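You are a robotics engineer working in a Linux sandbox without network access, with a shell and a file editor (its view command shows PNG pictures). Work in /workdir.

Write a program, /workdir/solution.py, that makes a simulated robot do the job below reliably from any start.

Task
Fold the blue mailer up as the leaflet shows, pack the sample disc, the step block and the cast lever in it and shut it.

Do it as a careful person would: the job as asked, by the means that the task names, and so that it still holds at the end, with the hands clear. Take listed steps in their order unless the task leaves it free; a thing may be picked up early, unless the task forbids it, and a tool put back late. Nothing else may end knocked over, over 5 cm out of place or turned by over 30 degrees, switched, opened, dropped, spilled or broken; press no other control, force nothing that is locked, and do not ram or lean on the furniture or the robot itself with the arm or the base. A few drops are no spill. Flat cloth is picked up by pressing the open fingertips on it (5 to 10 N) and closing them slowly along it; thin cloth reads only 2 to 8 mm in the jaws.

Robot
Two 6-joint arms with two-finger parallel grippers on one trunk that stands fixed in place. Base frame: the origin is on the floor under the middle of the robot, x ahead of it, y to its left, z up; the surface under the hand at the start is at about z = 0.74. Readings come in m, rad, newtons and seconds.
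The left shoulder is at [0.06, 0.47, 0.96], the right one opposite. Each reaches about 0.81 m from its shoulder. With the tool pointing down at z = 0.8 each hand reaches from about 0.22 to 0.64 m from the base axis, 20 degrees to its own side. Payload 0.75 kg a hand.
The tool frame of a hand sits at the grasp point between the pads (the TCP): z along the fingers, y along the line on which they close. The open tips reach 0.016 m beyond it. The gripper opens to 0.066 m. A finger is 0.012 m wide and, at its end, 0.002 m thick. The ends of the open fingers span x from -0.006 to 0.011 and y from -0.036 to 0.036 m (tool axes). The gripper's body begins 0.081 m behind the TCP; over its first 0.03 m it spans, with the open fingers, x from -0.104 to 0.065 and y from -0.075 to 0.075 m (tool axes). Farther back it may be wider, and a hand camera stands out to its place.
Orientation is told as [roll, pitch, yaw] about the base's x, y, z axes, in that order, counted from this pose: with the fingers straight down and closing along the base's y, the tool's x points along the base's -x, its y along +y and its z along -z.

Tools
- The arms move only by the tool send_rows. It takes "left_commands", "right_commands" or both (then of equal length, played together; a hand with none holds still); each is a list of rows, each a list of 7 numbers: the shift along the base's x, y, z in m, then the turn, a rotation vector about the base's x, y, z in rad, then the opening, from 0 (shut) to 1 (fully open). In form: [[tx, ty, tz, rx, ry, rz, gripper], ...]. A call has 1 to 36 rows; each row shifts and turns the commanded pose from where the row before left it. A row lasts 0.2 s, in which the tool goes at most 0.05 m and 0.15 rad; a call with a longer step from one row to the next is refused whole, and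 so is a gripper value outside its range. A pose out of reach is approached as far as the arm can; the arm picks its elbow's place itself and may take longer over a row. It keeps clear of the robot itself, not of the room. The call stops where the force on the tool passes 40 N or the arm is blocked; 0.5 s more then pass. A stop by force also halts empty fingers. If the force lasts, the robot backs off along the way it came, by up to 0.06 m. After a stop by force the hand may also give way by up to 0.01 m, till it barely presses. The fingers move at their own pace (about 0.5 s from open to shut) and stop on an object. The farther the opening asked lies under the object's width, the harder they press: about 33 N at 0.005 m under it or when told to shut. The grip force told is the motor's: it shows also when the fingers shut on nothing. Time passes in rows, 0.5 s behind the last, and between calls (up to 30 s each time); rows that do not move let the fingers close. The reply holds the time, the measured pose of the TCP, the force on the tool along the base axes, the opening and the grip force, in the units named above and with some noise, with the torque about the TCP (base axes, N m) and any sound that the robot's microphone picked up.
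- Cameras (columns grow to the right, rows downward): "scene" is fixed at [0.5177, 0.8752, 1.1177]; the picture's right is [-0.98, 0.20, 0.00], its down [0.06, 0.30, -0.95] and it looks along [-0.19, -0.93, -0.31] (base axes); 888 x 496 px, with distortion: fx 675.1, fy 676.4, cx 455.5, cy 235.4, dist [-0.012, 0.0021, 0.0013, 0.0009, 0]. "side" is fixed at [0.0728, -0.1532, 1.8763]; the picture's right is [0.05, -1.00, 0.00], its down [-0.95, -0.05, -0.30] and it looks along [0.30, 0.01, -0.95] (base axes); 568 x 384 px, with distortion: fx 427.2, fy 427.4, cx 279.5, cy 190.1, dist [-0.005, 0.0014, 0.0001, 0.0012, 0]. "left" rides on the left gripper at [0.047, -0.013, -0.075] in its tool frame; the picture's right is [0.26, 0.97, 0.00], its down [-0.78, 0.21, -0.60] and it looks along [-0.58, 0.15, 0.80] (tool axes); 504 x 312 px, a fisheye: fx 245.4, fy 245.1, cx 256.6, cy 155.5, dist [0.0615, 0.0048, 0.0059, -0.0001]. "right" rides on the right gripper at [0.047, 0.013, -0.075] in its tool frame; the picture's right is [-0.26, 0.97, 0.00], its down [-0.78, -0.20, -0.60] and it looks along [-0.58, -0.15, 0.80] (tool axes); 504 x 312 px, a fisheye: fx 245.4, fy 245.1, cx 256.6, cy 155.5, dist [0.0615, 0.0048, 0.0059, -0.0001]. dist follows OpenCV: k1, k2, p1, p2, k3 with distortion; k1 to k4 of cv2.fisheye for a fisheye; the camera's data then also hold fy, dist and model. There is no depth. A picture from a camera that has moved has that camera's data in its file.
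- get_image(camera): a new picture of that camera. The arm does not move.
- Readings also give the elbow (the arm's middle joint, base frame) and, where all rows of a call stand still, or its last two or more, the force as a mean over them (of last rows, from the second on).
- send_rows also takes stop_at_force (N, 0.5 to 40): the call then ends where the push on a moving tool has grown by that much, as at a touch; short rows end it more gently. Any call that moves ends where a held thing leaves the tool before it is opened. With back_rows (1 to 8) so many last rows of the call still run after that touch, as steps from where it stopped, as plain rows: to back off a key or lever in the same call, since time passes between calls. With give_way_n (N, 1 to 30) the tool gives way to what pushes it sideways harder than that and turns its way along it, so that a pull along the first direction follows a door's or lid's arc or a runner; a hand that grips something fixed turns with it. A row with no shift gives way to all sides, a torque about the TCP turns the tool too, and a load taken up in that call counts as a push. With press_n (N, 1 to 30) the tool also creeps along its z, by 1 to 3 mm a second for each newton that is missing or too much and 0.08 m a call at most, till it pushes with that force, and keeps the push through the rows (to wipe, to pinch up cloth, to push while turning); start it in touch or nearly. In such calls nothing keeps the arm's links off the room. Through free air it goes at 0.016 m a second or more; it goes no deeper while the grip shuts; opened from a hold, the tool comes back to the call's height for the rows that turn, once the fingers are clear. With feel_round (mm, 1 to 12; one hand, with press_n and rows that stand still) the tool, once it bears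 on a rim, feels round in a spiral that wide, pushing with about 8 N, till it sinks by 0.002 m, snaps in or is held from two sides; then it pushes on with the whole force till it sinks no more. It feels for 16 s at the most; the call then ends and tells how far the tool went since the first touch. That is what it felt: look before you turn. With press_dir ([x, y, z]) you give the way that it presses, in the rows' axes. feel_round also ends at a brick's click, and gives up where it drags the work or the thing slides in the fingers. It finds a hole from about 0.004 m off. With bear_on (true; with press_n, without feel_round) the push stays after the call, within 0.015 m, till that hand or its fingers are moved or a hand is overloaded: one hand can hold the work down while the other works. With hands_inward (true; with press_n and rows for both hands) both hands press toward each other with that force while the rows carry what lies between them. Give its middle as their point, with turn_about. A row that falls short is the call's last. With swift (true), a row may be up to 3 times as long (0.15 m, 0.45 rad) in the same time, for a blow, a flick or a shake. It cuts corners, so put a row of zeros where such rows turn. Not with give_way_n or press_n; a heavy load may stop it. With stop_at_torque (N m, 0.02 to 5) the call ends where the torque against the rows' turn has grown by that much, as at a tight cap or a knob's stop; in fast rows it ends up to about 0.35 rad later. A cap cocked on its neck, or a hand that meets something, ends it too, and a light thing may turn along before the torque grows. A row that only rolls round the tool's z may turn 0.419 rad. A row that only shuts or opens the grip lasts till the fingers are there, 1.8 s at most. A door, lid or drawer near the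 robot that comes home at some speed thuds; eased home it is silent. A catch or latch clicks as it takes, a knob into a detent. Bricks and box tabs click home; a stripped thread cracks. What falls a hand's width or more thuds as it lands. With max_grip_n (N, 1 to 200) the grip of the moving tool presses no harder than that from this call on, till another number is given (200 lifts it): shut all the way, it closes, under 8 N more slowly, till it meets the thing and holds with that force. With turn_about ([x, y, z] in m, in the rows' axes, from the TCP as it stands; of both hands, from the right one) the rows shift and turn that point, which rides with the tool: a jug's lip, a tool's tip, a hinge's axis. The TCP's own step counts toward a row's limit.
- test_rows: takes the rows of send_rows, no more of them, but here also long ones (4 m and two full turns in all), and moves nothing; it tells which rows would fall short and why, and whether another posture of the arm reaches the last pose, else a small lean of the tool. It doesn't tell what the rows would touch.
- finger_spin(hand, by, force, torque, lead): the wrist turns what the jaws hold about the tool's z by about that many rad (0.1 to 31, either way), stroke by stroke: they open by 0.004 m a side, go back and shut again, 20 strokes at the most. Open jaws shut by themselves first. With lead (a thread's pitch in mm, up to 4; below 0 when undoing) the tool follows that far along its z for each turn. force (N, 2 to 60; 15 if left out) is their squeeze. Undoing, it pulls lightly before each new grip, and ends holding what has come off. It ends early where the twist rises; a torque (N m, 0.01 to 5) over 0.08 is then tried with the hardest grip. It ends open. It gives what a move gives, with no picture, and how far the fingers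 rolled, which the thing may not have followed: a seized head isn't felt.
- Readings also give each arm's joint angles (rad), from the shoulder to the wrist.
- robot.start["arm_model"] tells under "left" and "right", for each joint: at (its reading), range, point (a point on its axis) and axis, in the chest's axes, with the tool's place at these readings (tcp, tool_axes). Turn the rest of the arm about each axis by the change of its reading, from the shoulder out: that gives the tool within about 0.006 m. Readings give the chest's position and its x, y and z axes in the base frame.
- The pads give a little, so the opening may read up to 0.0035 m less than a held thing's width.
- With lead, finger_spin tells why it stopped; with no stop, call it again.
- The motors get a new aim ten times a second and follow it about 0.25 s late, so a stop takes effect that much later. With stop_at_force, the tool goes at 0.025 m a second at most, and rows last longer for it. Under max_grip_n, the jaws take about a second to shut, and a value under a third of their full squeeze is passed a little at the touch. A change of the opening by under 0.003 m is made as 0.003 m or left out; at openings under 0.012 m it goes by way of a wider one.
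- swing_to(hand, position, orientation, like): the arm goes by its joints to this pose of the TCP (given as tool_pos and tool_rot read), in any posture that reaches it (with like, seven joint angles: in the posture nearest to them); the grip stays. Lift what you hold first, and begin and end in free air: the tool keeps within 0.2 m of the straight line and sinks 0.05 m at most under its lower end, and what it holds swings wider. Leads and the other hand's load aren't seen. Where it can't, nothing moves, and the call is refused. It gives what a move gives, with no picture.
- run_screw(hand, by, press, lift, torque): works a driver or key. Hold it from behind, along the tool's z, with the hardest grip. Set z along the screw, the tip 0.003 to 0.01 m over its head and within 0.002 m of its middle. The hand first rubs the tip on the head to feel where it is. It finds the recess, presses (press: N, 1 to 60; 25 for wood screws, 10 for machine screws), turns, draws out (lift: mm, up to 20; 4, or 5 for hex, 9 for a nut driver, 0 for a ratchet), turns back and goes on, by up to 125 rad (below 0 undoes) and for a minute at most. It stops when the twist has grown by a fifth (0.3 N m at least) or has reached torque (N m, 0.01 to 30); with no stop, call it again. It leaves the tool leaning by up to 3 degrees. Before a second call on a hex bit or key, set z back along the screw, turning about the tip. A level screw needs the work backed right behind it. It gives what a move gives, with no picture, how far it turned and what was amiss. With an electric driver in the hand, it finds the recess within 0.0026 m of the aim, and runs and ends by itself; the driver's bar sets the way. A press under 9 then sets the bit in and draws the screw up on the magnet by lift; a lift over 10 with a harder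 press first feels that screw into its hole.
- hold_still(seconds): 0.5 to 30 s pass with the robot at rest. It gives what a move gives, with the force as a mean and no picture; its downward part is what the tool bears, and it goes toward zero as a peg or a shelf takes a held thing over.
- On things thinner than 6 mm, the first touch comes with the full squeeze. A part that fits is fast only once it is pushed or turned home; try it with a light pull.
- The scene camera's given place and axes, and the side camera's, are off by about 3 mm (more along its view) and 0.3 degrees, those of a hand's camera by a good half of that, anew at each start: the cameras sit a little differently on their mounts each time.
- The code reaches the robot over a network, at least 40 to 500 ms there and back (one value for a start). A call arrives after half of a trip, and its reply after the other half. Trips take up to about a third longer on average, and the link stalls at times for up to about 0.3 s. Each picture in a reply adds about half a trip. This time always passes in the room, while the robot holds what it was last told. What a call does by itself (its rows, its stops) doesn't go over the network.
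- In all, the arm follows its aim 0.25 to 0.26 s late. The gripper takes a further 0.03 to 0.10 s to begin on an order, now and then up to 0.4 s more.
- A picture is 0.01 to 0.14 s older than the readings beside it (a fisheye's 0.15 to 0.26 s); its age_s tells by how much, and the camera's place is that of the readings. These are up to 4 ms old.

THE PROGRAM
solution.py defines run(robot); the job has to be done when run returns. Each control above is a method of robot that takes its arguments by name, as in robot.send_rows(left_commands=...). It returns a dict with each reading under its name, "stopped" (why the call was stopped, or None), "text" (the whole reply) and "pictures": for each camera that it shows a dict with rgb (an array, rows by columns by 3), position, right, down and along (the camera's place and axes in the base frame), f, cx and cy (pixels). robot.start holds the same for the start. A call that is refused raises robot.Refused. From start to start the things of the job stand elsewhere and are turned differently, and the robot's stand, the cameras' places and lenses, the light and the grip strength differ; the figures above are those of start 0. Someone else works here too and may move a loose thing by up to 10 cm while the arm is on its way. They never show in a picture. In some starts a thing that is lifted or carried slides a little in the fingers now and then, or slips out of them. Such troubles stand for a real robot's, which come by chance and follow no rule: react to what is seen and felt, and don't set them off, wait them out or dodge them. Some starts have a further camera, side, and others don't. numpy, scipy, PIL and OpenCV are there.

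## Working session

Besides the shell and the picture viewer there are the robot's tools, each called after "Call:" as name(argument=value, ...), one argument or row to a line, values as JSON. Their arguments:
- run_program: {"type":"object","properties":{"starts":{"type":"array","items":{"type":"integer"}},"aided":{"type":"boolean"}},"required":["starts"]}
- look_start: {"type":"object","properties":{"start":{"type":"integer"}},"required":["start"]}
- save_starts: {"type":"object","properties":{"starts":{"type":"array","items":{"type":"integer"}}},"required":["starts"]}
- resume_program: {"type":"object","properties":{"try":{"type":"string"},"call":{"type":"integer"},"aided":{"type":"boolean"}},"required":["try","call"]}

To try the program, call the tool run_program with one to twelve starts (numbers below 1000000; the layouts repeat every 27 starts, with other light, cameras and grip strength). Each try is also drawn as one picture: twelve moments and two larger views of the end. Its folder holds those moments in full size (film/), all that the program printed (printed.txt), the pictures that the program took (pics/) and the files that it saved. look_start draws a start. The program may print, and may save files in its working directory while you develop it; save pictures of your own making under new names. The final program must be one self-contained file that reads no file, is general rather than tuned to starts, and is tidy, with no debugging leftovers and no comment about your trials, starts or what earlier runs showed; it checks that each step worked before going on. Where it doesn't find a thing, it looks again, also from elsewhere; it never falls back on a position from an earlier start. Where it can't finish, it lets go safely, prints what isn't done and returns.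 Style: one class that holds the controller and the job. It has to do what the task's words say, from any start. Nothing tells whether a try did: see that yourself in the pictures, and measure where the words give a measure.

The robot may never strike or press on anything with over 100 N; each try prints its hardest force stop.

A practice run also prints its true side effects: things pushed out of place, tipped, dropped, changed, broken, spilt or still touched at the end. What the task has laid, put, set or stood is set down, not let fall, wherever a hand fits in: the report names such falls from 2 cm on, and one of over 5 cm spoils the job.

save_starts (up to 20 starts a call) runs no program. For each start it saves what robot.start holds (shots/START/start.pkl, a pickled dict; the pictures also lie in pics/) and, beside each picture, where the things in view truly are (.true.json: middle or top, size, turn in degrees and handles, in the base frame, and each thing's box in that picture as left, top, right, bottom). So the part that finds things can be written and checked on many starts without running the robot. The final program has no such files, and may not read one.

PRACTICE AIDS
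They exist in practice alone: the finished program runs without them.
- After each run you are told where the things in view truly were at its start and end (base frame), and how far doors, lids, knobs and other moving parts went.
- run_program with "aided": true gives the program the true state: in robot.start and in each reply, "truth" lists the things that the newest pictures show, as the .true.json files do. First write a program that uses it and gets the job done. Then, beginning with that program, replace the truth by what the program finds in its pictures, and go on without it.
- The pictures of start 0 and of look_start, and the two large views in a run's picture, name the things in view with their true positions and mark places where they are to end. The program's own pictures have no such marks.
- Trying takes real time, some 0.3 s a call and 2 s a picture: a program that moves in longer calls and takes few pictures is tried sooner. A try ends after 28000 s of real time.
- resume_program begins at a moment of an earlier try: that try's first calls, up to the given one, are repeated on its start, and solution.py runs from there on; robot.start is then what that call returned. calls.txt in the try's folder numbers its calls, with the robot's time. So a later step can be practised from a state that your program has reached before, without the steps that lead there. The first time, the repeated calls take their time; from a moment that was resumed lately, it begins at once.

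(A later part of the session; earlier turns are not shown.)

View /workdir/v/a.png

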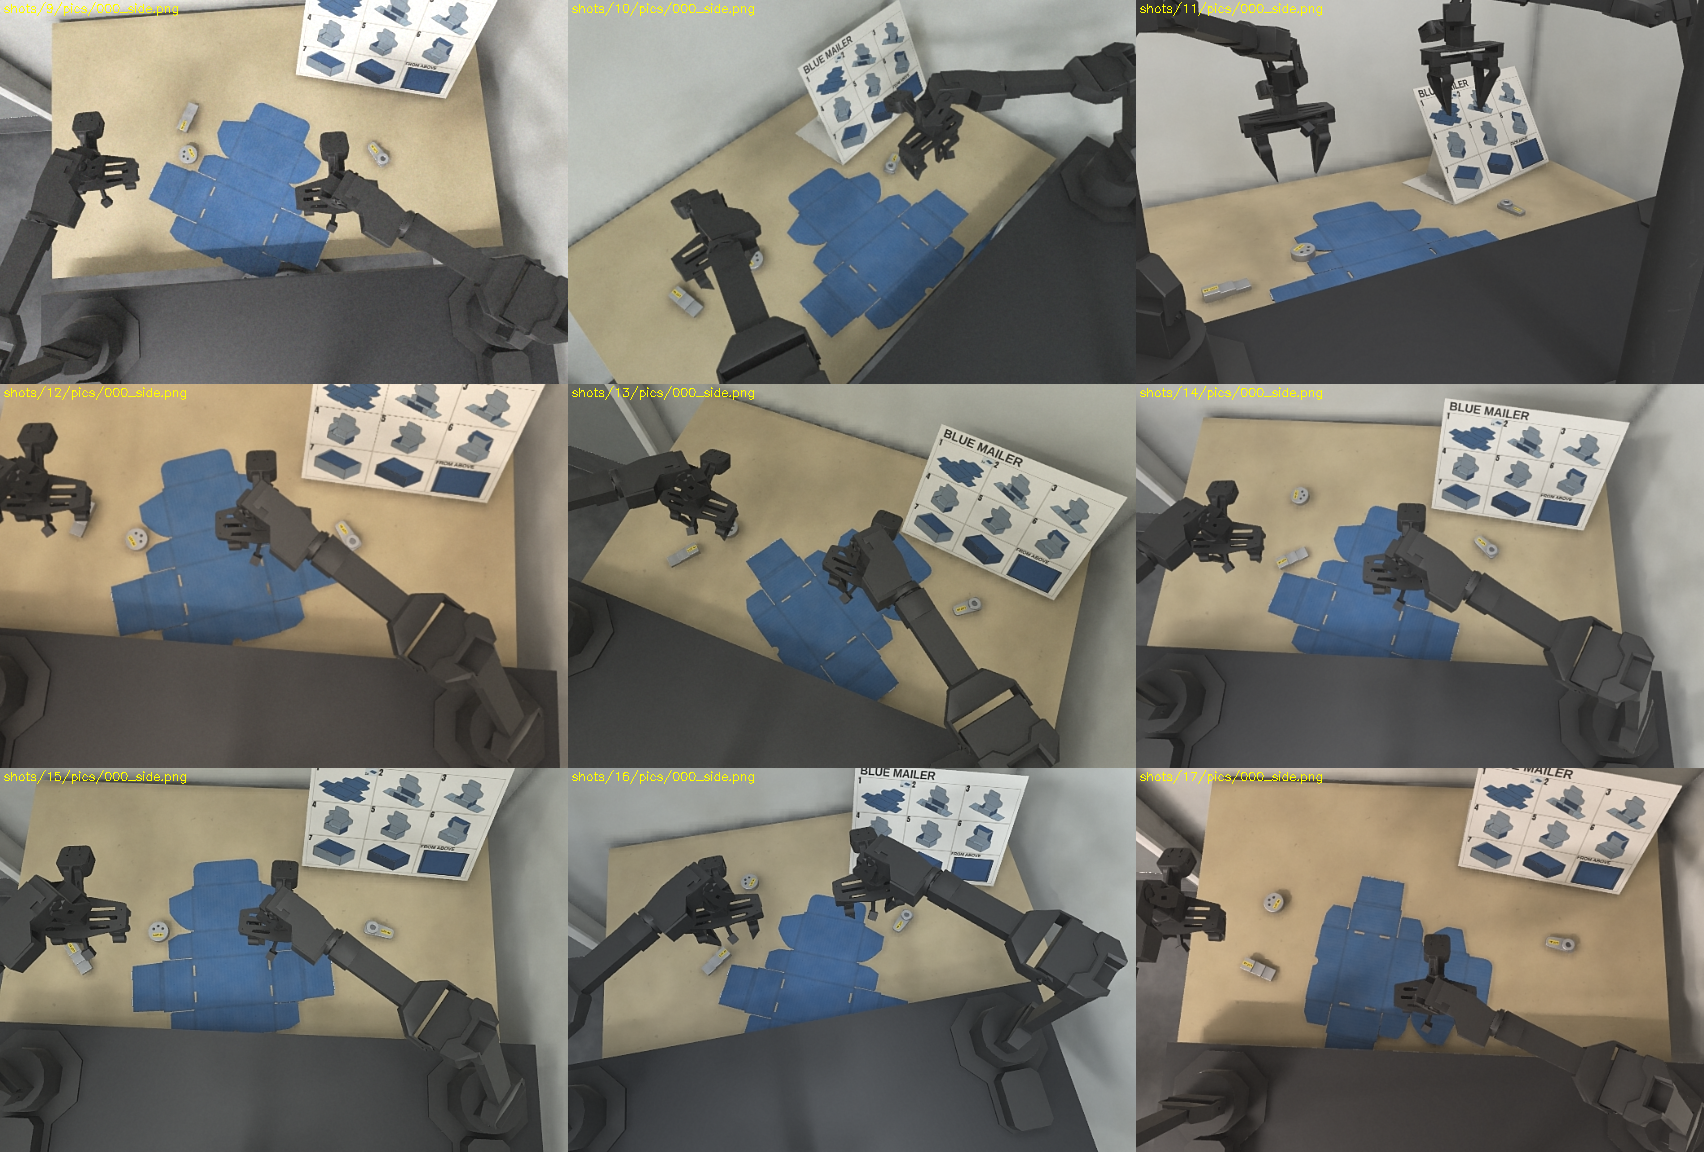

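View /workdir/v/b.png

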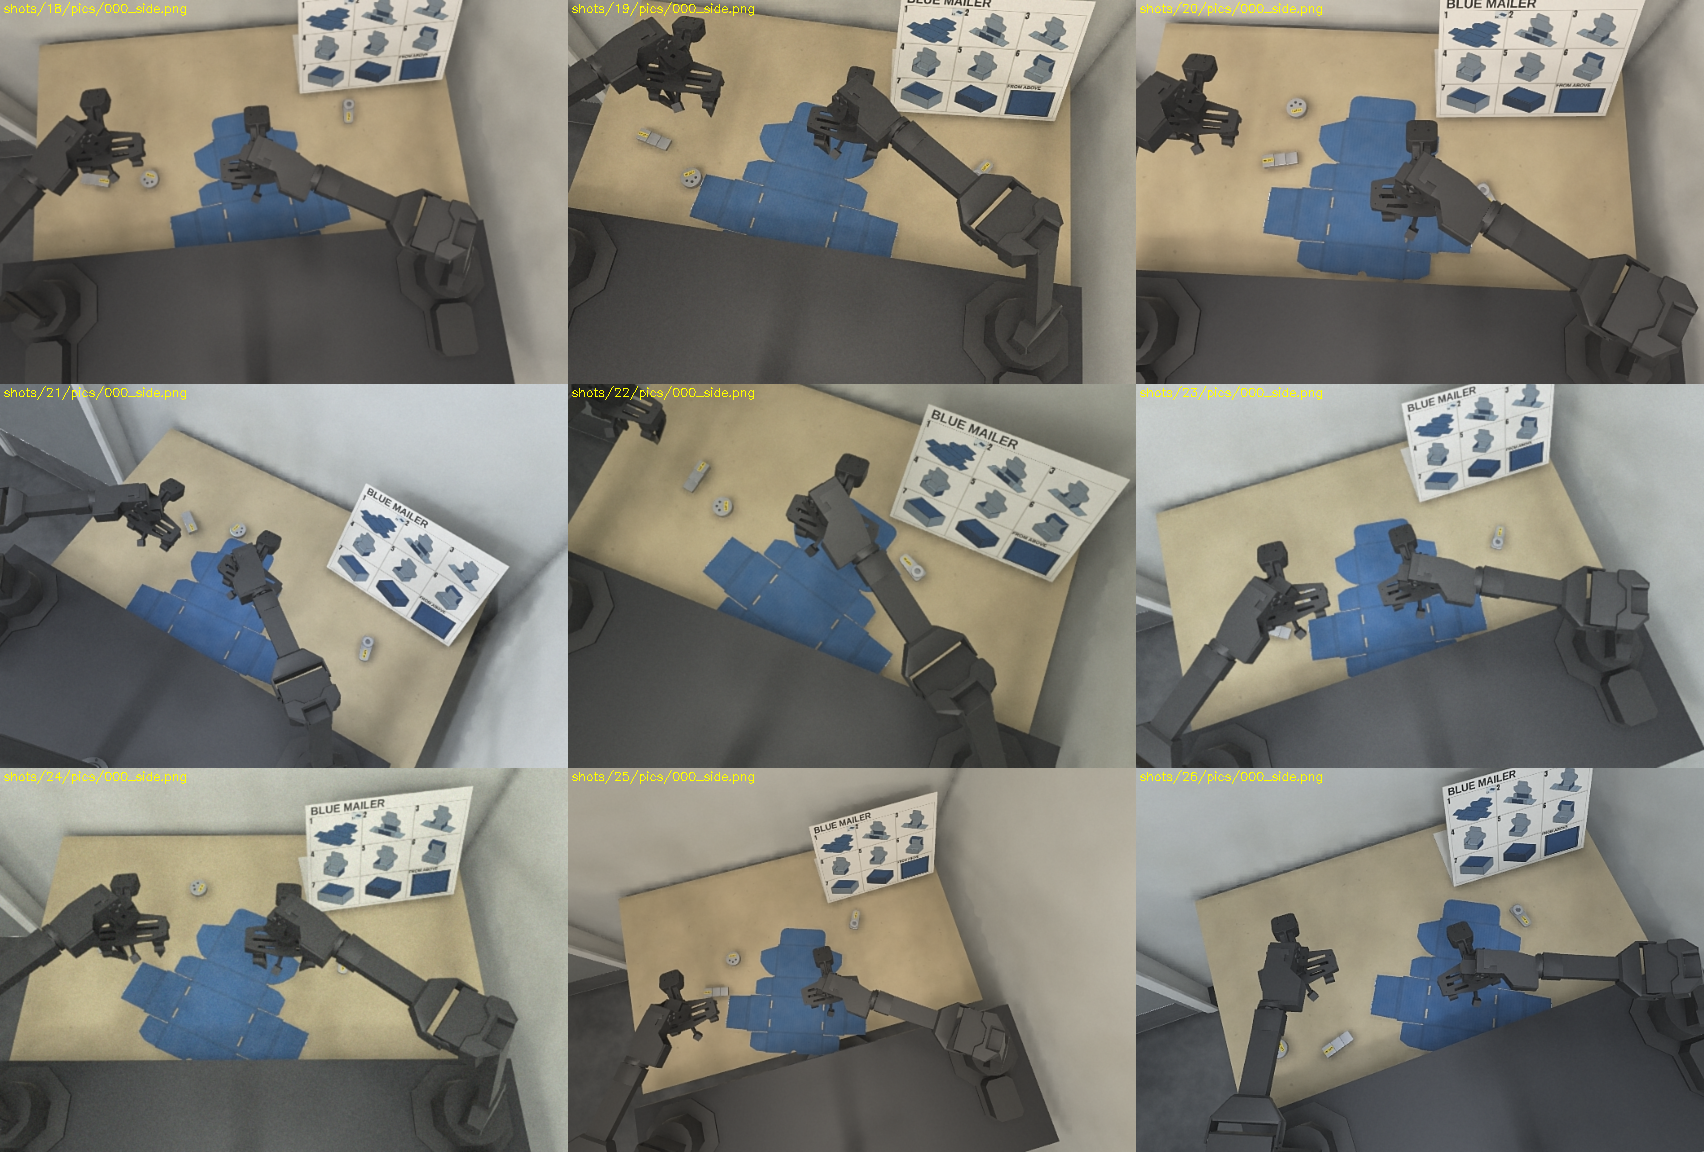

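```bash
cd /workdir; python3 - <<'EOF'
import json,pickle,glob,numpy as np
from collections import defaultdict
A=defaultdict(lambda: defaultdict(list))
for i in range(27):
    T={}
    for f in glob.glob(f'shots/{i}/pics/*.true.json'):
        for t in json.load(open(f))['things']: T[t['name']]=t
    m=T['blue mailer']; 
    # yaw from pivots
    a=np.radians(m['yaw']+90); c=np.array(m['centre'])
    R=np.array([[np.cos(a),-np.sin(a),0],[np.sin(a),np.cos(a),0],[0,0,1]])
    for n,t in T.items():
        if n.startswith('blue'):
            for k in ('centre','pivot','top'):
                if k in t: A[n][k].append(R.T@(np.array(t[k])-c))
            if 'handles' in t: A[n]['h'].append(R.T@(np.array(t['handles'][0])-c))
            if 'axis' in t: A[n]['ax'].append(R.T@np.array(t['axis']))
            if 'shut_open' in t: A[n]['so'].append(np.array(t['shut_open'])/1000)
            if 'size' in t: A[n]['size'].append(np.array(t['size']))
np.set_printoptions(precision=1,suppress=True)
for n in sorted(A):
    print(n,len(next(iter(A[n].values()))),{k:(np.mean(v,0)*1000).round(1).tolist() for k,v in A[n].items()})
for i in range(27):
    s=pickle.load(open(f'shots/{i}/start.pkl','rb'))
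    print(i,s['left_tool_pos'],s['right_tool_pos'],s['chest position'],s['pictures']['scene']['position'],s['pictures']['side']['position'],s['pictures']['scene']['rgb'].shape,s['pictures']['side']['rgb'].shape,s['pictures']['left']['rgb'].shape,s['pictures']['scene']['f'],s['pictures']['left']['f'],s['pictures']['left']['model'])
EOF
```

```text
blue mailer 27 {'centre': [0.0, 0.0, 0.0], 'size': [196.0, 123.0, 3.0]}
blue mailer back wall 24 {'centre': [96.3, 0.1, 0.0], 'pivot': [61.5, 0.2, 0.0], 'ax': [1.7, -999.2, 0.0], 'so': [90.0, 0.0]}
blue mailer front wall 9 {'centre': [-95.8, -0.4, 0.0], 'pivot': [-61.4, -0.3, 0.0], 'ax': [-1.7, 999.2, 0.0], 'so': [90.0, 0.0]}
blue mailer inside 27 {'top': [4.0, -0.1, 2.0], 'size': [152.0, 96.0]}
blue mailer left back ear 21 {'centre': [94.3, 122.7, 0.0], 'pivot': [96.6, 94.9, 0.0], 'h': [90.6, 144.4, 0.0], 'ax': [999.4, 1.4, 0.0], 'so': [90.0, 0.0]}
blue mailer left front ear 12 {'centre': [-94.9, 122.5, 0.1], 'pivot': [-96.8, 94.8, 0.0], 'h': [-91.0, 144.2, 0.1], 'ax': [999.1, -0.4, 0.0], 'so': [90.0, 0.0]}
blue mailer left inner wall 23 {'centre': [-0.3, 208.0, 0.0], 'pivot': [-0.2, 174.0, 0.0], 'h': [-0.4, 234.2, 0.0], 'ax': [999.3, 1.8, 0.0], 'so': [90.0, 0.0]}
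blue mailer left lid wing 15 {'centre': [190.6, 113.3, 0.1], 'pivot': [188.6, 87.4, 0.1], 'h': [202.9, 139.4, 0.1], 'ax': [999.3, 2.7, 0.0], 'so': [90.0, 0.0]}
blue mailer left outer wall 22 {'centre': [-0.1, 132.9, 0.0], 'pivot': [-0.1, 98.3, 0.0], 'ax': [999.4, 0.6, 0.0], 'so': [90.0, 0.0]}
blue mailer left wall top 24 {'centre': [-0.3, 170.8, 0.0], 'pivot': [-0.3, 167.1, 0.0], 'ax': [999.2, 1.7, 0.0], 'so': [90.0, 0.0]}
blue mailer lid 15 {'centre': [190.7, 0.4, 0.1], 'pivot': [130.7, 0.3, 0.0], 'ax': [2.6, -998.5, 0.0], 'so': [90.0, 0.0]}
blue mailer right back ear 24 {'centre': [95.0, -122.4, 0.0], 'pivot': [97.0, -94.8, 0.0], 'h': [91.2, -144.3, 0.0], 'ax': [-999.6, -1.5, 0.0], 'so': [90.0, 0.0]}
blue mailer right front ear 16 {'centre': [-94.3, -123.0, 0.0], 'pivot': [-96.5, -95.4, 0.0], 'h': [-90.1, -144.8, 0.0], 'ax': [-999.1, -3.1, 0.0], 'so': [90.0, 0.0]}
blue mailer right inner wall 19 {'centre': [0.4, -208.3, 0.0], 'pivot': [0.3, -174.1, 0.0], 'h': [0.5, -234.6, 0.0], 'ax': [-1000.2, -2.2, 0.0], 'so': [90.0, 0.0]}
blue mailer right lid wing 17 {'centre': [191.1, -112.6, 0.0], 'pivot': [189.0, -86.8, 0.0], 'h': [203.6, -138.7, 0.0], 'ax': [-999.4, -2.1, 0.0], 'so': [90.0, 0.0]}
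blue mailer right outer wall 26 {'centre': [0.5, -133.0, 0.0], 'pivot': [0.3, -98.3, 0.0], 'ax': [-999.5, -1.4, 0.0], 'so': [90.0, 0.0]}
blue mailer right wall top 24 {'centre': [0.3, -171.0, 0.0], 'pivot': [0.3, -167.3, 0.0], 'ax': [-999.8, -1.6, 0.0], 'so': [90.0, 0.0]}
blue mailer tuck flap 6 {'centre': [281.3, 0.5, 0.0], 'pivot': [250.4, 0.4, 0.0], 'h': [304.3, 0.7, 0.0], 'ax': [1.9, -999.2, 0.0], 'so': [90.0, 0.0]}
0 [0.4198, 0.284, 0.9847] [0.3342, -0.1113, 1.0247] [-0.0002, -0.0001, 0.96] [0.5 0.9 1.1] [ 0.1 -0.2  1.9] (496, 888, 3) (384, 568, 3) (312, 504, 3) 675.1 245.4 fisheye
1 [0.3379, 0.1023, 0.9864] [0.3662, -0.2004, 1.0241] [0.0, -0.0001, 0.96] [0.5 0.7 1.3] [ 0.1 -0.2  1.9] (496, 888, 3) (384, 568, 3) (312, 504, 3) 620.2 245.4 fisheye
2 [0.3655, 0.2005, 1.0036] [0.2688, -0.1043, 1.0686] [0.0, -0.0001, 0.9599] [0.7 0.8 1.3] [-0.1 -0.1  2.1] (496, 888, 3) (384, 568, 3) (312, 504, 3) 558.8 245.4 fisheye
3 [0.3689, 0.3161, 0.9971] [0.3488, -0.0492, 1.0115] [-0.0, 0.0, 0.9601] [0.8 0.8 1.1] [ 0.1 -0.3  1.8] (496, 888, 3) (384, 568, 3) (312, 504, 3) 679.8 245.4 fisheye
4 [0.3771, 0.3359, 1.0461] [0.3466, -0.0651, 1.0059] [-0.0, 0.0, 0.9599] [0.3 0.8 1.3] [ 0.1 -0.3  1.8] (496, 888, 3) (384, 568, 3) (312, 504, 3) 673.1 245.4 fisheye
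5 [0.3283, 0.13, 1.0211] [0.3795, -0.1713, 0.968] [-0.0, -0.0001, 0.96] [0.6 1.1 1.2] [-0.  -0.2  1.8] (496, 888, 3) (384, 568, 3) (312, 504, 3) 679.8 245.4 fisheye
6 [0.3734, 0.2909, 1.0562] [0.3488, -0.0501, 1.0202] [0.0, -0.0001, 0.9599] [0.5 1.2 1.3] [-0.   0.1  1.8] (496, 888, 3) (384, 568, 3) (312, 504, 3) 679.8 245.4 fisheye
7 [0.3328, 0.1168, 1.0116] [0.3885, -0.2586, 1.06] [0.0002, 0.0001, 0.9602] [0.1 0.8 1.2] [0.1 0.2 1.8] (496, 888, 3) (384, 568, 3) (312, 504, 3) 679.8 245.4 fisheye
8 [0.3276, 0.1323, 1.0245] [0.3897, -0.1467, 0.9731] [0.0, 0.0001, 0.96] [0.1 0.8 1.1] [-0.  -0.3  2.2] (496, 888, 3) (384, 568, 3) (312, 504, 3) 679.8 245.4 fisheye
9 [0.4106, 0.3573, 0.9884] [0.3404, -0.0914, 1.0061] [0.0001, -0.0001, 0.9599] [0.2 1.2 1.2] [0.3 0.  1.8] (496, 888, 3) (384, 568, 3) (312, 504, 3) 679.8 245.4 fisheye
10 [0.4619, 0.3519, 0.9753] [0.3443, -0.0753, 1.017] [0.0001, -0.0001, 0.9599] [0.2 0.9 1.2] [0.  0.5 1.7] (496, 888, 3) (384, 568, 3) (312, 504, 3) 679.8 245.4 fisheye
11 [0.3512, 0.2261, 0.9707] [0.2805, -0.0687, 1.0633] [-0.0, -0.0002, 0.9601] [0.1 0.8 1.3] [-0.5  0.4  1.3] (496, 888, 3) (384, 568, 3) (312, 504, 3) 608.5 245.4 fisheye
12 [0.3755, 0.3264, 0.9787] [0.351, -0.0326, 0.9798] [0.0002, -0.0001, 0.9599] [0.3 1.3 1.1] [ 0.1 -0.1  1.8] (496, 888, 3) (384, 568, 3) (312, 504, 3) 679.8 245.4 fisheye
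13 [0.3566, 0.2166, 0.9807] [0.3263, -0.134, 1.0143] [-0.0001, 0.0001, 0.9599] [0.6 0.9 1.2] [ 0.  -0.2  1.8] (496, 888, 3) (384, 568, 3) (312, 504, 3) 679.8 245.4 fisheye
14 [0.3552, 0.3246, 0.9707] [0.2851, -0.0394, 1.053] [0.0002, 0.0, 0.9599] [0.6 0.8 1.3] [ 0.1 -0.1  1.8] (496, 888, 3) (384, 568, 3) (312, 504, 3) 570.2 245.4 fisheye
15 [0.3187, 0.2705, 1.0747] [0.3485, -0.0475, 0.9791] [0.0001, -0.0001, 0.9601] [0.3 1.  1.2] [ 0.1 -0.1  1.9] (496, 888, 3) (384, 568, 3) (312, 504, 3) 608.9 245.4 fisheye
16 [0.3469, 0.0612, 0.9931] [0.3507, -0.2264, 1.0128] [-0.0002, 0.0, 0.96] [0.3 0.7 1.2] [-0.  -0.1  1.7] (496, 888, 3) (384, 568, 3) (312, 504, 3) 619.3 245.4 fisheye
17 [0.3811, 0.4547, 1.0405] [0.2873, 0.0097, 0.9448] [0.0001, -0.0001, 0.96] [-0.   0.9  1.2] [0.2 0.1 1.9] (496, 888, 3) (384, 568, 3) (312, 504, 3) 679.8 245.4 fisheye
18 [0.3436, 0.2377, 1.0498] [0.2801, -0.0668, 1.0566] [0.0001, 0.0001, 0.9599] [0.5 0.9 1.3] [ 0.1 -0.1  1.9] (496, 888, 3) (384, 568, 3) (312, 504, 3) 572.2 245.4 fisheye
19 [0.3593, 0.2133, 1.035] [0.3409, -0.0891, 0.9845] [0.0, 0.0001, 0.96] [0.6 0.9 1.1] [-0.1 -0.2  1.9] (496, 888, 3) (384, 568, 3) (312, 504, 3) 679.8 245.4 fisheye
20 [0.4238, 0.3395, 0.9663] [0.2802, -0.0679, 1.0523] [0.0, -0.0001, 0.9598] [0.6 0.8 1.1] [ 0.1 -0.1  1.8] (496, 888, 3) (384, 568, 3) (312, 504, 3) 679.8 245.4 fisheye
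21 [0.3223, 0.1433, 1.0302] [0.3257, -0.1353, 1.0139] [0.0001, -0.0003, 0.9599] [0.7 0.7 1.1] [-0.1 -0.4  2.1] (496, 888, 3) (384, 568, 3) (312, 504, 3) 679.8 245.4 fisheye
22 [0.4124, 0.3639, 1.0682] [0.3487, -0.0521, 1.0364] [0.0001, -0.0001, 0.9599] [0.5 0.9 1.1] [ 0.1 -0.2  1.9] (496, 888, 3) (384, 568, 3) (312, 504, 3) 637.7 245.4 fisheye
23 [0.3067, 0.1759, 1.0684] [0.2795, -0.0713, 1.0313] [0.0001, 0.0001, 0.9602] [0.6 1.2 1.3] [0.1 0.  1.9] (496, 888, 3) (384, 568, 3) (312, 504, 3) 679.8 245.4 fisheye
24 [0.3665, 0.2005, 1.0026] [0.3393, -0.0948, 1.0085] [0.0001, 0.0, 0.9601] [0.2 0.9 1.2] [-0.  -0.1  1.8] (496, 888, 3) (384, 568, 3) (312, 504, 3) 671.0 245.4 fisheye
25 [0.3612, 0.2859, 1.0109] [0.3442, -0.0737, 0.9652] [-0.0001, 0.0002, 0.96] [0.8 0.8 1.2] [ 0.2 -0.1  1.9] (496, 888, 3) (384, 568, 3) (312, 504, 3) 679.8 245.4 fisheye
26 [0.3869, 0.3387, 1.0063] [0.2874, -0.0038, 0.9443] [0.0001, 0.0, 0.96] [0.6 1.4 1.2] [0.1 0.2 1.9] (496, 888, 3) (384, 568, 3) (312, 504, 3) 679.8 245.4 fisheye
```

```bash
cd /workdir; python3 - <<'EOF'
import cv2
im=cv2.imread('shots/22/pics/000_side.png')[10:210,310:568]
cv2.imwrite('v/a.png',cv2.resize(im,None,fx=5,fy=5,interpolation=cv2.INTER_CUBIC))
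EOF
```

```text
(no output)
```

View /workdir/v/a.png

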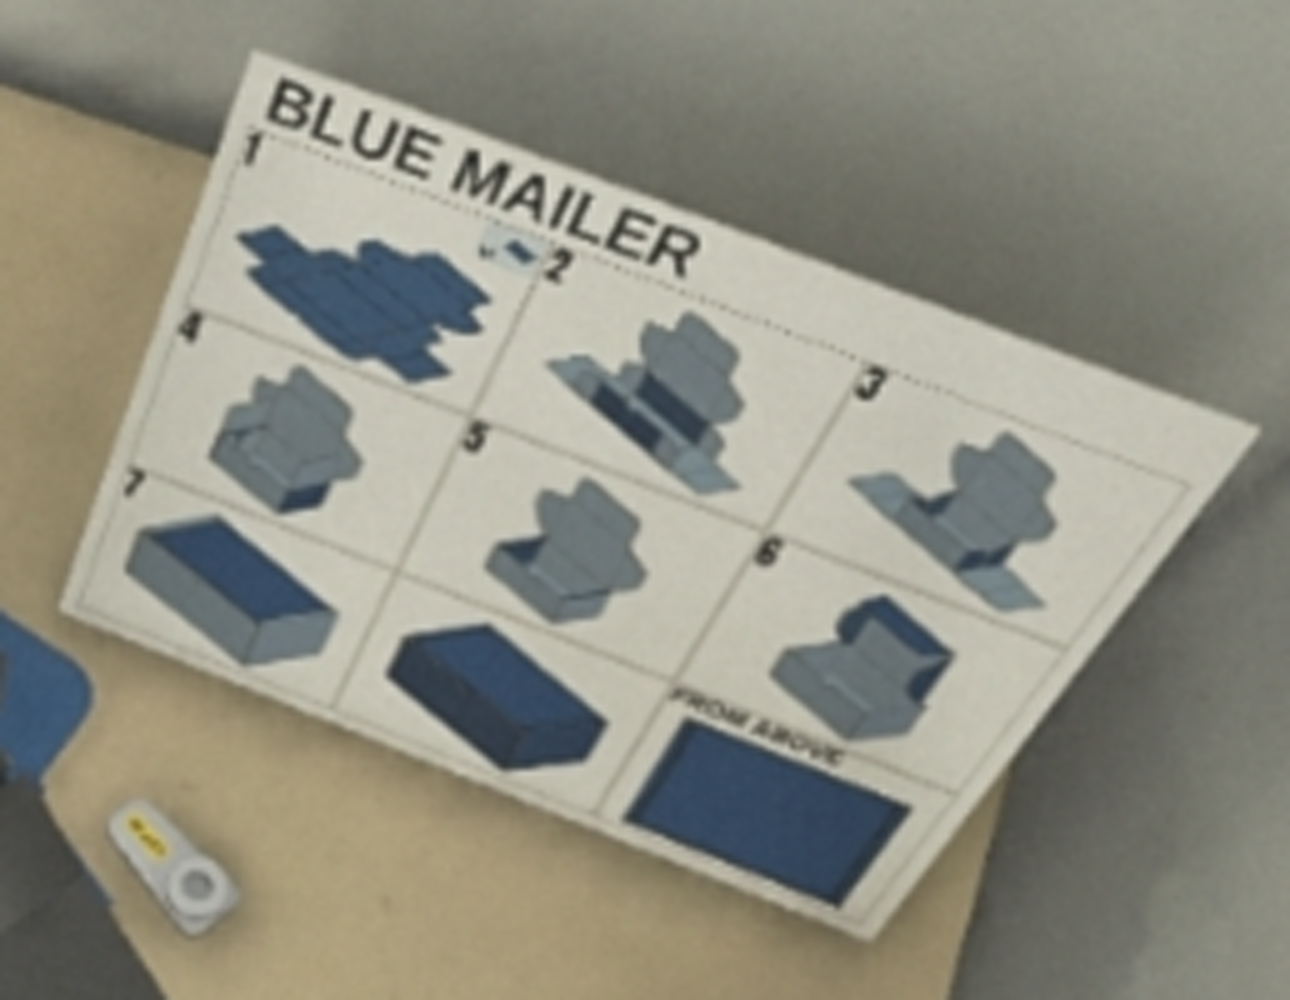

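```bash
cd /workdir; cat > solution.py <<'EOF'
import numpy as np, time, os, sys, pickle
def run(robot):
    print(os.getcwd(), os.listdir('.'), sys.version)
    print([a for a in dir(robot) if not a.startswith('_')])
    def show(r):
        print({k:v for k,v in r.items() if k not in('pictures','text','truth')}); print('PICS',list(r.get('pictures',{}))); print('TRUTH',str(r.get('truth'))[:300])
    t=time.time()
    r=robot.send_rows(left_commands=[[0,0.02,0,0,0,0,1]]*5, right_commands=[[0,-0.03,0,0,0,0,1]]*5)
    print(r['text']); show(r); print(time.time()-t)
    for i in range(3):
        t=time.time()
        r=robot.send_rows(left_commands=[[0,0,0,0,0,0,1]]*1); print(r['t'],r['left_tool_pos'],r['left_tool_rot'],list(r['pictures']),time.time()-t)
    t=time.time()
    r=robot.get_image(camera='side'); print(r['text']); show(r); print(time.time()-t)
    t=time.time()
    r=robot.hold_still(seconds=10); print(r['text']); print(time.time()-t)
    r=robot.test_rows(left_commands=[[0.5,0,0,0,0,0,1]]); print(r)
    for d in (0.002,)*5+(-0.002,)*5:
        r=robot.send_rows(left_commands=[[d,0,0,0,0,0,1]]*1); print(r['t'],r['left_tool_pos'],r['left_tool_rot'],r['left_contact_force'])
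    for d in (0.002,)*5+(-0.002,)*5:
        r=robot.send_rows(left_commands=[[0,0,d,0,0,0,1]]*1); print(r['t'],r['left_tool_pos'],r['left_tool_rot'],r['left_contact_force'])
EOF
```

```text
(no output)
```

Call:
run_program(
  starts=[0],
  aided=true,
)

```text
start 0: the program ran to its end; ended at 31 s after 27 calls; force stops 0; side effects: none; picture: runs/003_start0/film.png
truly, at the start (base frame, m): blue mailer middle [0.281, 0.065, 0.741], turned -86.0 degrees; sample disc middle [0.59, 0.192, 0.748], turned -117.0 degrees; blue mailer inside top [0.285, 0.065, 0.743], turned -86.0 degrees; step block middle [0.525, 0.305, 0.748], turned -134.0 degrees; cast lever middle [0.506, -0.288, 0.748], turned 172.0 degrees; blue mailer left lid wing middle [0.463, 0.191, 0.741], turned to 0.0 degrees (shut 90.0, open 0.0); blue mailer left back ear middle [0.366, 0.194, 0.741], turned to 0.0 degrees (shut 90.0, open 0.0); blue mailer right wall top middle [0.294, -0.106, 0.741], turned to 0.0 degrees (shut 90.0, open 0.0); blue mailer right inner wall middle [0.297, -0.143, 0.741], turned to 0.0 degrees (shut 90.0, open 0.0); blue mailer left inner wall middle [0.266, 0.272, 0.741], turned to 0.0 degrees (shut 90.0, open 0.0); blue mailer right outer wall middle [0.291, -0.068, 0.741], turned to 0.0 degrees (shut 90.0, open 0.0); blue mailer left wall top middle [0.268, 0.235, 0.741], turned to 0.0 degrees (shut 90.0, open 0.0); blue mailer right back ear middle [0.385, -0.051, 0.741], turned to 0.0 degrees (shut 90.0, open 0.0); blue mailer left outer wall middle [0.271, 0.197, 0.741], turned to 0.0 degrees (shut 90.0, open 0.0); blue mailer right front ear middle [0.196, -0.065, 0.741], turned to -0.0 degrees (shut 90.0, open 0.0); blue mailer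 lid middle [0.471, 0.079, 0.741], turned to -0.0 degrees (shut 90.0, open 0.0)
truly, at the end (base frame, m): blue mailer middle [0.281, 0.065, 0.741], turned -86.0 degrees; sample disc middle [0.59, 0.192, 0.748], turned -117.0 degrees; blue mailer inside top [0.285, 0.065, 0.743], turned -86.0 degrees; step block middle [0.525, 0.305, 0.748], turned -134.0 degrees; cast lever middle [0.506, -0.288, 0.748], turned 172.0 degrees; blue mailer right inner wall middle [0.297, -0.143, 0.741], turned to 0.0 degrees (shut 90.0, open 0.0); blue mailer left inner wall middle [0.266, 0.272, 0.741], turned to 0.0 degrees (shut 90.0, open 0.0); blue mailer left lid wing middle [0.463, 0.191, 0.741], turned to 0.0 degrees (shut 90.0, open 0.0); blue mailer left back ear middle [0.366, 0.194, 0.741], turned to 0.0 degrees (shut 90.0, open 0.0); blue mailer left wall top middle [0.268, 0.235, 0.741], turned to 0.0 degrees (shut 90.0, open 0.0); blue mailer right wall top middle [0.294, -0.106, 0.741], turned to 0.0 degrees (shut 90.0, open 0.0); blue mailer left outer wall middle [0.271, 0.197, 0.741], turned to 0.0 degrees (shut 90.0, open 0.0); blue mailer right outer wall middle [0.291, -0.068, 0.741], turned to 0.0 degrees (shut 90.0, open 0.0); blue mailer right back ear middle [0.385, -0.051, 0.741], turned to 0.0 degrees (shut 90.0, open 0.0); blue mailer right front ear middle [0.196, -0.065, 0.741], turned to -0.0 degrees (shut 90.0, open 0.0); blue mailer right lid wing middle [0.48, -0.034, 0.741], turned to 0.0 degrees (shut 90.0, open 0.0)
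truly, parts that move: blue mailer left lid wing turns from 90 (shut) to 0 (open) degrees: 0 at the start, 0 to 0 on the way, 0 at the end; blue mailer left back ear turns from 90 (shut) to 0 (open) degrees: 0 at the start, 0 to 0 on the way, 0 at the end; blue mailer right wall top turns from 90 (shut) to 0 (open) degrees: 0 at the start, 0 to 0 on the way, 0 at the end; blue mailer right inner wall turns from 90 (shut) to 0 (open) degrees: 0 at the start, 0 to 0 on the way, 0 at the end; blue mailer left inner wall turns from 90 (shut) to 0 (open) degrees: 0 at the start, 0 to 0 on the way, 0 at the end; blue mailer right outer wall turns from 90 (shut) to 0 (open) degrees: 0 at the start, 0 to 0 on the way, 0 at the end; blue mailer left wall top turns from 90 (shut) to 0 (open) degrees: 0 at the start, 0 to 0 on the way, 0 at the end; blue mailer right back ear turns from 90 (shut) to 0 (open) degrees: 0 at the start, 0 to 0 on the way, 0 at the end
vot': [0.294, -0.102, 0.741], 'now': 0.0, 'shut_open': [90.0, 0.0]}, {'name': 'blue mailer left outer wall', 'centre': [0.271, 0.197, 0.741], 'moves': 'turns', 'axis': [1.0, 0.07, 0.0], 'pivot': [0.274, 0.163, 0.741], 'now': 0.0, 'shut_open': [90.0, 0.0]}, {'name': 'blue mailer right outer wall', 'centre': [0.291, -0.068, 0.741], 'moves': 'turns', 'axis': [-1.0, -0.07, 0.0], 'pivot': [0.289, -0.033, 0.741], 'now': 0.0, 'shut_open': [90.0, 0.0]}, {'name': 'blue mailer right back ear', 'centre': [0.385, -0.051, 0.741], 'handles': [[0.383, -0.073, 0.741]], 'moves': 'turns', 'axis': [-1.0, -0.07, 0.0], 'pivot': [0.385, -0.023, 0.741], 'now': 0.0, 'shut_open': [90.0, 0.0]}, {'name': 'blue mailer right front ear', 'centre': [0.196, -0.065, 0.741], 'handles': [[0.202, -0.086, 0.741]], 'moves': 'turns', 'axis': [-1.0, -0.07, 0.0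], 'pivot': [0.192, -0.037, 0.741], 'now': -0.0, 'shut_open': [90.0, 0.0]}, {'name': 'blue mailer lid', 'centre': [0.471, 0.079, 0.741], 'moves': 'turns', 'axis': [0.07, -1.0, 0.0], 'pivot': [0.411, 0.074, 0.741], 'now': -0.0, 'shut_open': [90.0, 0.0]}], 'pictures': {}}
15.6 [0.4194, 0.3823, 0.9825] [0.0, 0.023, -0.004] [-1.1, -0.4, -1.4]
16.3 [0.4205, 0.3826, 0.9836] [0.0, 0.019, -0.003] [-2.3, -0.1, -1.7]
17.1 [0.4226, 0.3828, 0.9848] [-0.002, 0.014, -0.004] [-3.4, 0.1, -0.8]
17.9 [0.4248, 0.3831, 0.9848] [-0.002, 0.014, -0.004] [-2.4, -0.1, -1.4]
18.7 [0.4271, 0.3833, 0.9855] [-0.002, 0.014, -0.004] [-4.5, 1.7, -1.6]
19.5 [0.4272, 0.3832, 0.9856] [-0.002, 0.012, -0.004] [-0.1, 1.0, -1.3]
20.3 [0.4272, 0.3832, 0.9856] [-0.002, 0.014, -0.003] [1.1, -1.0, 0.6]
21.1 [0.4253, 0.3834, 0.9835] [0.0, 0.021, -0.003] [3.2, -1.7, 0.5]
21.9 [0.4233, 0.384, 0.9828] [0.0, 0.023, -0.003] [3.5, -0.4, 0.8]
22.6 [0.4218, 0.3843, 0.9828] [0.0, 0.025, -0.003] [3.5, -0.1, 0.7]
23.4 [0.4209, 0.3846, 0.9838] [0.0, 0.023, -0.003] [2.7, -1.0, 0.5]
24.2 [0.42, 0.3849, 0.984] [0.002, 0.028, -0.003] [1.1, 0.2, -1.8]
25.0 [0.4194, 0.3849, 0.9841] [0.002, 0.032, -0.004] [1.0, 0.8, -2.3]
25.8 [0.4178, 0.3852, 0.9854] [0.002, 0.035, -0.004] [0.3, -0.1, -1.5]
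26.6 [0.4183, 0.3853, 0.9873] [0.002, 0.035, -0.004] [0.4, 0.1, -2.0]
27.4 [0.4184, 0.3853, 0.9876] [0.002, 0.033, -0.004] [0.3, 0.5, -0.5]
28.1 [0.419, 0.3849, 0.9877] [0.001, 0.03, -0.003] [1.9, -0.1, -0.7]
28.9 [0.4201, 0.3848, 0.988] [0.0, 0.024, -0.004] [2.2, -0.4, 1.2]
29.7 [0.4214, 0.3843, 0.9878] [-0.002, 0.017, -0.003] [2.8, -0.5, 1.1]
30.5 [0.4209, 0.3843, 0.9858] [-0.002, 0.017, -0.003] [2.8, -0.3, 1.1]
```

```bash
cd /workdir; ls -R runs | head -80; cut -c1-420 runs/003_start0/printed.txt | head -90; cat runs/003_start0/calls.txt | head -20
```

```text
runs:
003_start0

runs/003_start0:
calls.txt
film
film.png
pics
printed.txt
solution.py

runs/003_start0/film:
00_0s.png
01_0s.png
02_15s.png
03_15s.png
04_15s.png
05_20s.png
06_20s.png
07_26s.png
08_26s.png
09_26s.png
10_31s.png
11_31s.png

runs/003_start0/pics:
000_left.json
000_left.png
000_right.json
000_right.png
000_scene.json
000_scene.png
000_side.json
000_side.png
005_side.json
005_side.png
/workdir/runs/003_start0 ['.link', 'solution.py', 'printed.txt', 'pics'] 3.13.15 (main, Aug  5 2026, 12:25:43) [GCC 15.3.0]
['Refused', 'start']
t: 1.6
left_tool_pos: [0.4205, 0.3815, 0.9825]
left_tool_rot: [0.002, 0.024, -0.002]
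left_contact_force: [4.6, -1.1, 0.6]
left_ft_torque: [0.03, 0.1, 0.0]
left_width: 0.066
left_grip_force: 0.0
left_joint angles: [0.239, 0.084, 0.0, 1.728, 0.005, 1.353, 0.236]
left_elbow: [0.1418, 0.4501, 1.254]
right_tool_pos: [0.3346, -0.2601, 1.0269]
right_tool_rot: [-0.014, 0.019, 0.004]
right_contact_force: [2.7, 1.0, 0.5]
right_ft_torque: [-0.05, 0.06, -0.02]
right_width: 0.066
right_grip_force: 0.2
right_joint angles: [0.653, -0.023, 0.0, 1.71, 0.002, 1.478, 0.648]
right_elbow: [0.102, -0.438, 1.261]
left joints allow a turn about the tool's z of: [3.142, -2.793]
right joints allow a turn about the tool's z of: [2.269, -3.665]
chest position: [-0.0002, -0.0001, 0.96]
chest axes: [[1.0, 0.0, 0.0], [0.0, 1.0, 0.0], [0.0, 0.0, 1.0]]
{'stopped': None, 't': 1.6, 'left_tool_pos': [0.4205, 0.3815, 0.9825], 'left_tool_rot': [0.002, 0.024, -0.002], 'left_contact_force': [4.6, -1.1, 0.6], 'left_ft_torque': [0.03, 0.1, 0.0], 'left_width': 0.066, 'left_grip_force': 0.0, 'left_joint angles': [0.239, 0.084, 0.0, 1.728, 0.005, 1.353, 0.236], 'left_elbow': [0.1418, 0.4501, 1.254], 'right_tool_pos': [0.3346, -0.2601, 1.0269], 'right_tool_rot': [-0.014, 0.019,
PICS []
TRUTH [{'name': 'blue mailer', 'centre': [0.281, 0.065, 0.741], 'size': [0.196, 0.123, 0.003], 'yaw': -86.0, 'tilt': 0, 'foot_top_z': [0.74, 0.743]}, {'name': 'sample disc', 'centre': [0.59, 0.192, 0.748], 'size': [0.05, 0.05, 0.016], 'yaw': -117.0, 'tilt': 0, 'foot_top_z': [0.74, 0.756]}, {'name': 'blue 
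0.7820217609405518
2.4 [0.4204, 0.3815, 0.9824] [0.002, 0.024, -0.002] [] 0.35149621963500977
3.2 [0.4203, 0.3815, 0.9824] [0.002, 0.024, -0.002] [] 0.3449523448944092
4.0 [0.4202, 0.3816, 0.9824] [0.002, 0.024, -0.002] [] 0.3593940734863281
taken
{'stopped': None, 'taken': ''}
PICS ['side']
TRUTH [{'name': 'blue mailer', 'centre': [0.281, 0.065, 0.741], 'size': [0.196, 0.123, 0.003], 'yaw': -86.0, 'tilt': 0, 'foot_top_z': [0.74, 0.743]}, {'name': 'sample disc', 'centre': [0.59, 0.192, 0.748], 'size': [0.05, 0.05, 0.016], 'yaw': -117.0, 'tilt': 0, 'foot_top_z': [0.74, 0.756]}, {'name': 'blue 
0.7269444465637207
t: 14.7
left_tool_pos: [0.4193, 0.3818, 0.9827]
left_tool_rot: [0.0, 0.023, -0.002]
left_contact_force: [2.5, 0.0, -0.2]
left_mean force: [2.52, -0.62, 0.21]
left_ft_torque: [0.05, 0.02, -0.02]
left_width: 0.066
left_grip_force: 0.1
left_joint angles: [0.237, 0.08, 0.0, 1.733, 0.005, 1.351, 0.236]
left_elbow: [0.1409, 0.4502, 1.254]
right_tool_pos: [0.3336, -0.2609, 1.0264]
right_tool_rot: [-0.013, 0.019, 0.004]
right_contact_force: [2.2, 1.8, 1.0]
right_mean force: [1.96, 1.57, 0.46]
right_ft_torque: [-0.04, 0.07, -0.02]
right_width: 0.066
right_grip_force: 0.1
right_joint angles: [0.653, -0.028, 0.0, 1.717, 0.002, 1.477, 0.648]
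right_elbow: [0.101, -0.4391, 1.2621]
chest position: [-0.0002, -0.0001, 0.96]
chest axes: [[1.0, 0.0, 0.0], [0.0, 1.0, 0.0], [0.0, 0.0, 1.0]]
4.145338296890259
{'stopped': None, 'text': 'left hand would fall short: row 1 (row 1: the arm is stretched; short by 0.307 m and 0.0 rad; no clear posture reaches the last pose from here)', 'left hand would fall short': 'row 1 (row 1: the arm is stretched; short by 0.307 m and 0.0 rad; no clear posture reaches the last pose from here)', 'truth': [{'name': 'blue mailer', 'centre': [0.281, 0.065, 0.741], 'size': [0.196, 0.123, 0.003], 
15.6 [0.4194, 0.3823, 0.9825] [0.0, 0.023, -0.004] [-1.1, -0.4, -1.4]
16.3 [0.4205, 0.3826, 0.9836] [0.0, 0.019, -0.003] [-2.3, -0.1, -1.7]
17.1 [0.4226, 0.3828, 0.9848] [-0.002, 0.014, -0.004] [-3.4, 0.1, -0.8]
17.9 [0.4248, 0.3831, 0.9848] [-0.002, 0.014, -0.004] [-2.4, -0.1, -1.4]
18.7 [0.4271, 0.3833, 0.9855] [-0.002, 0.014, -0.004] [-4.5, 1.7, -1.6]
19.5 [0.4272, 0.3832, 0.9856] [-0.002, 0.012, -0.004] [-0.1, 1.0, -1.3]
20.3 [0.4272, 0.3832, 0.9856] [-0.002, 0.014, -0.003] [1.1, -1.0, 0.6]
21.1 [0.4253, 0.3834, 0.9835] [0.0, 0.021, -0.003] [3.2, -1.7, 0.5]
21.9 [0.4233, 0.384, 0.9828] [0.0, 0.023, -0.003] [3.5, -0.4, 0.8]
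22.6 [0.4218, 0.3843, 0.9828] [0.0, 0.025, -0.003] [3.5, -0.1, 0.7]
23.4 [0.4209, 0.3846, 0.9838] [0.0, 0.023, -0.003] [2.7, -1.0, 0.5]
24.2 [0.42, 0.3849, 0.984] [0.002, 0.028, -0.003] [1.1, 0.2, -1.8]
25.0 [0.4194, 0.3849, 0.9841] [0.002, 0.032, -0.004] [1.0, 0.8, -2.3]
25.8 [0.4178, 0.3852, 0.9854] [0.002, 0.035, -0.004] [0.3, -0.1, -1.5]
26.6 [0.4183, 0.3853, 0.9873] [0.002, 0.035, -0.004] [0.4, 0.1, -2.0]
27.4 [0.4184, 0.3853, 0.9876] [0.002, 0.033, -0.004] [0.3, 0.5, -0.5]
28.1 [0.419, 0.3849, 0.9877] [0.001, 0.03, -0.003] [1.9, -0.1, -0.7]
28.9 [0.4201, 0.3848, 0.988] [0.0, 0.024, -0.004] [2.2, -0.4, 1.2]
29.7 [0.4214, 0.3843, 0.9878] [-0.002, 0.017, -0.003] [2.8, -0.5, 1.1]
30.5 [0.4209, 0.3843, 0.9858] [-0.002, 0.017, -0.003] [2.8, -0.3, 1.1]
1 1.6 s send_rows
2 2.4 s send_rows
3 3.2 s send_rows
4 4.0 s send_rows
5 4.0 s get_image
6 14.7 s hold_still
7 14.8 s test_rows
8 15.6 s send_rows
9 16.3 s send_rows
10 17.1 s send_rows
11 17.9 s send_rows
12 18.7 s send_rows
13 19.5 s send_rows
14 20.3 s send_rows
15 21.1 s send_rows
16 21.9 s send_rows
17 22.6 s send_rows
18 23.4 s send_rows
19 24.2 s send_rows
20 25.0 s send_rows
```

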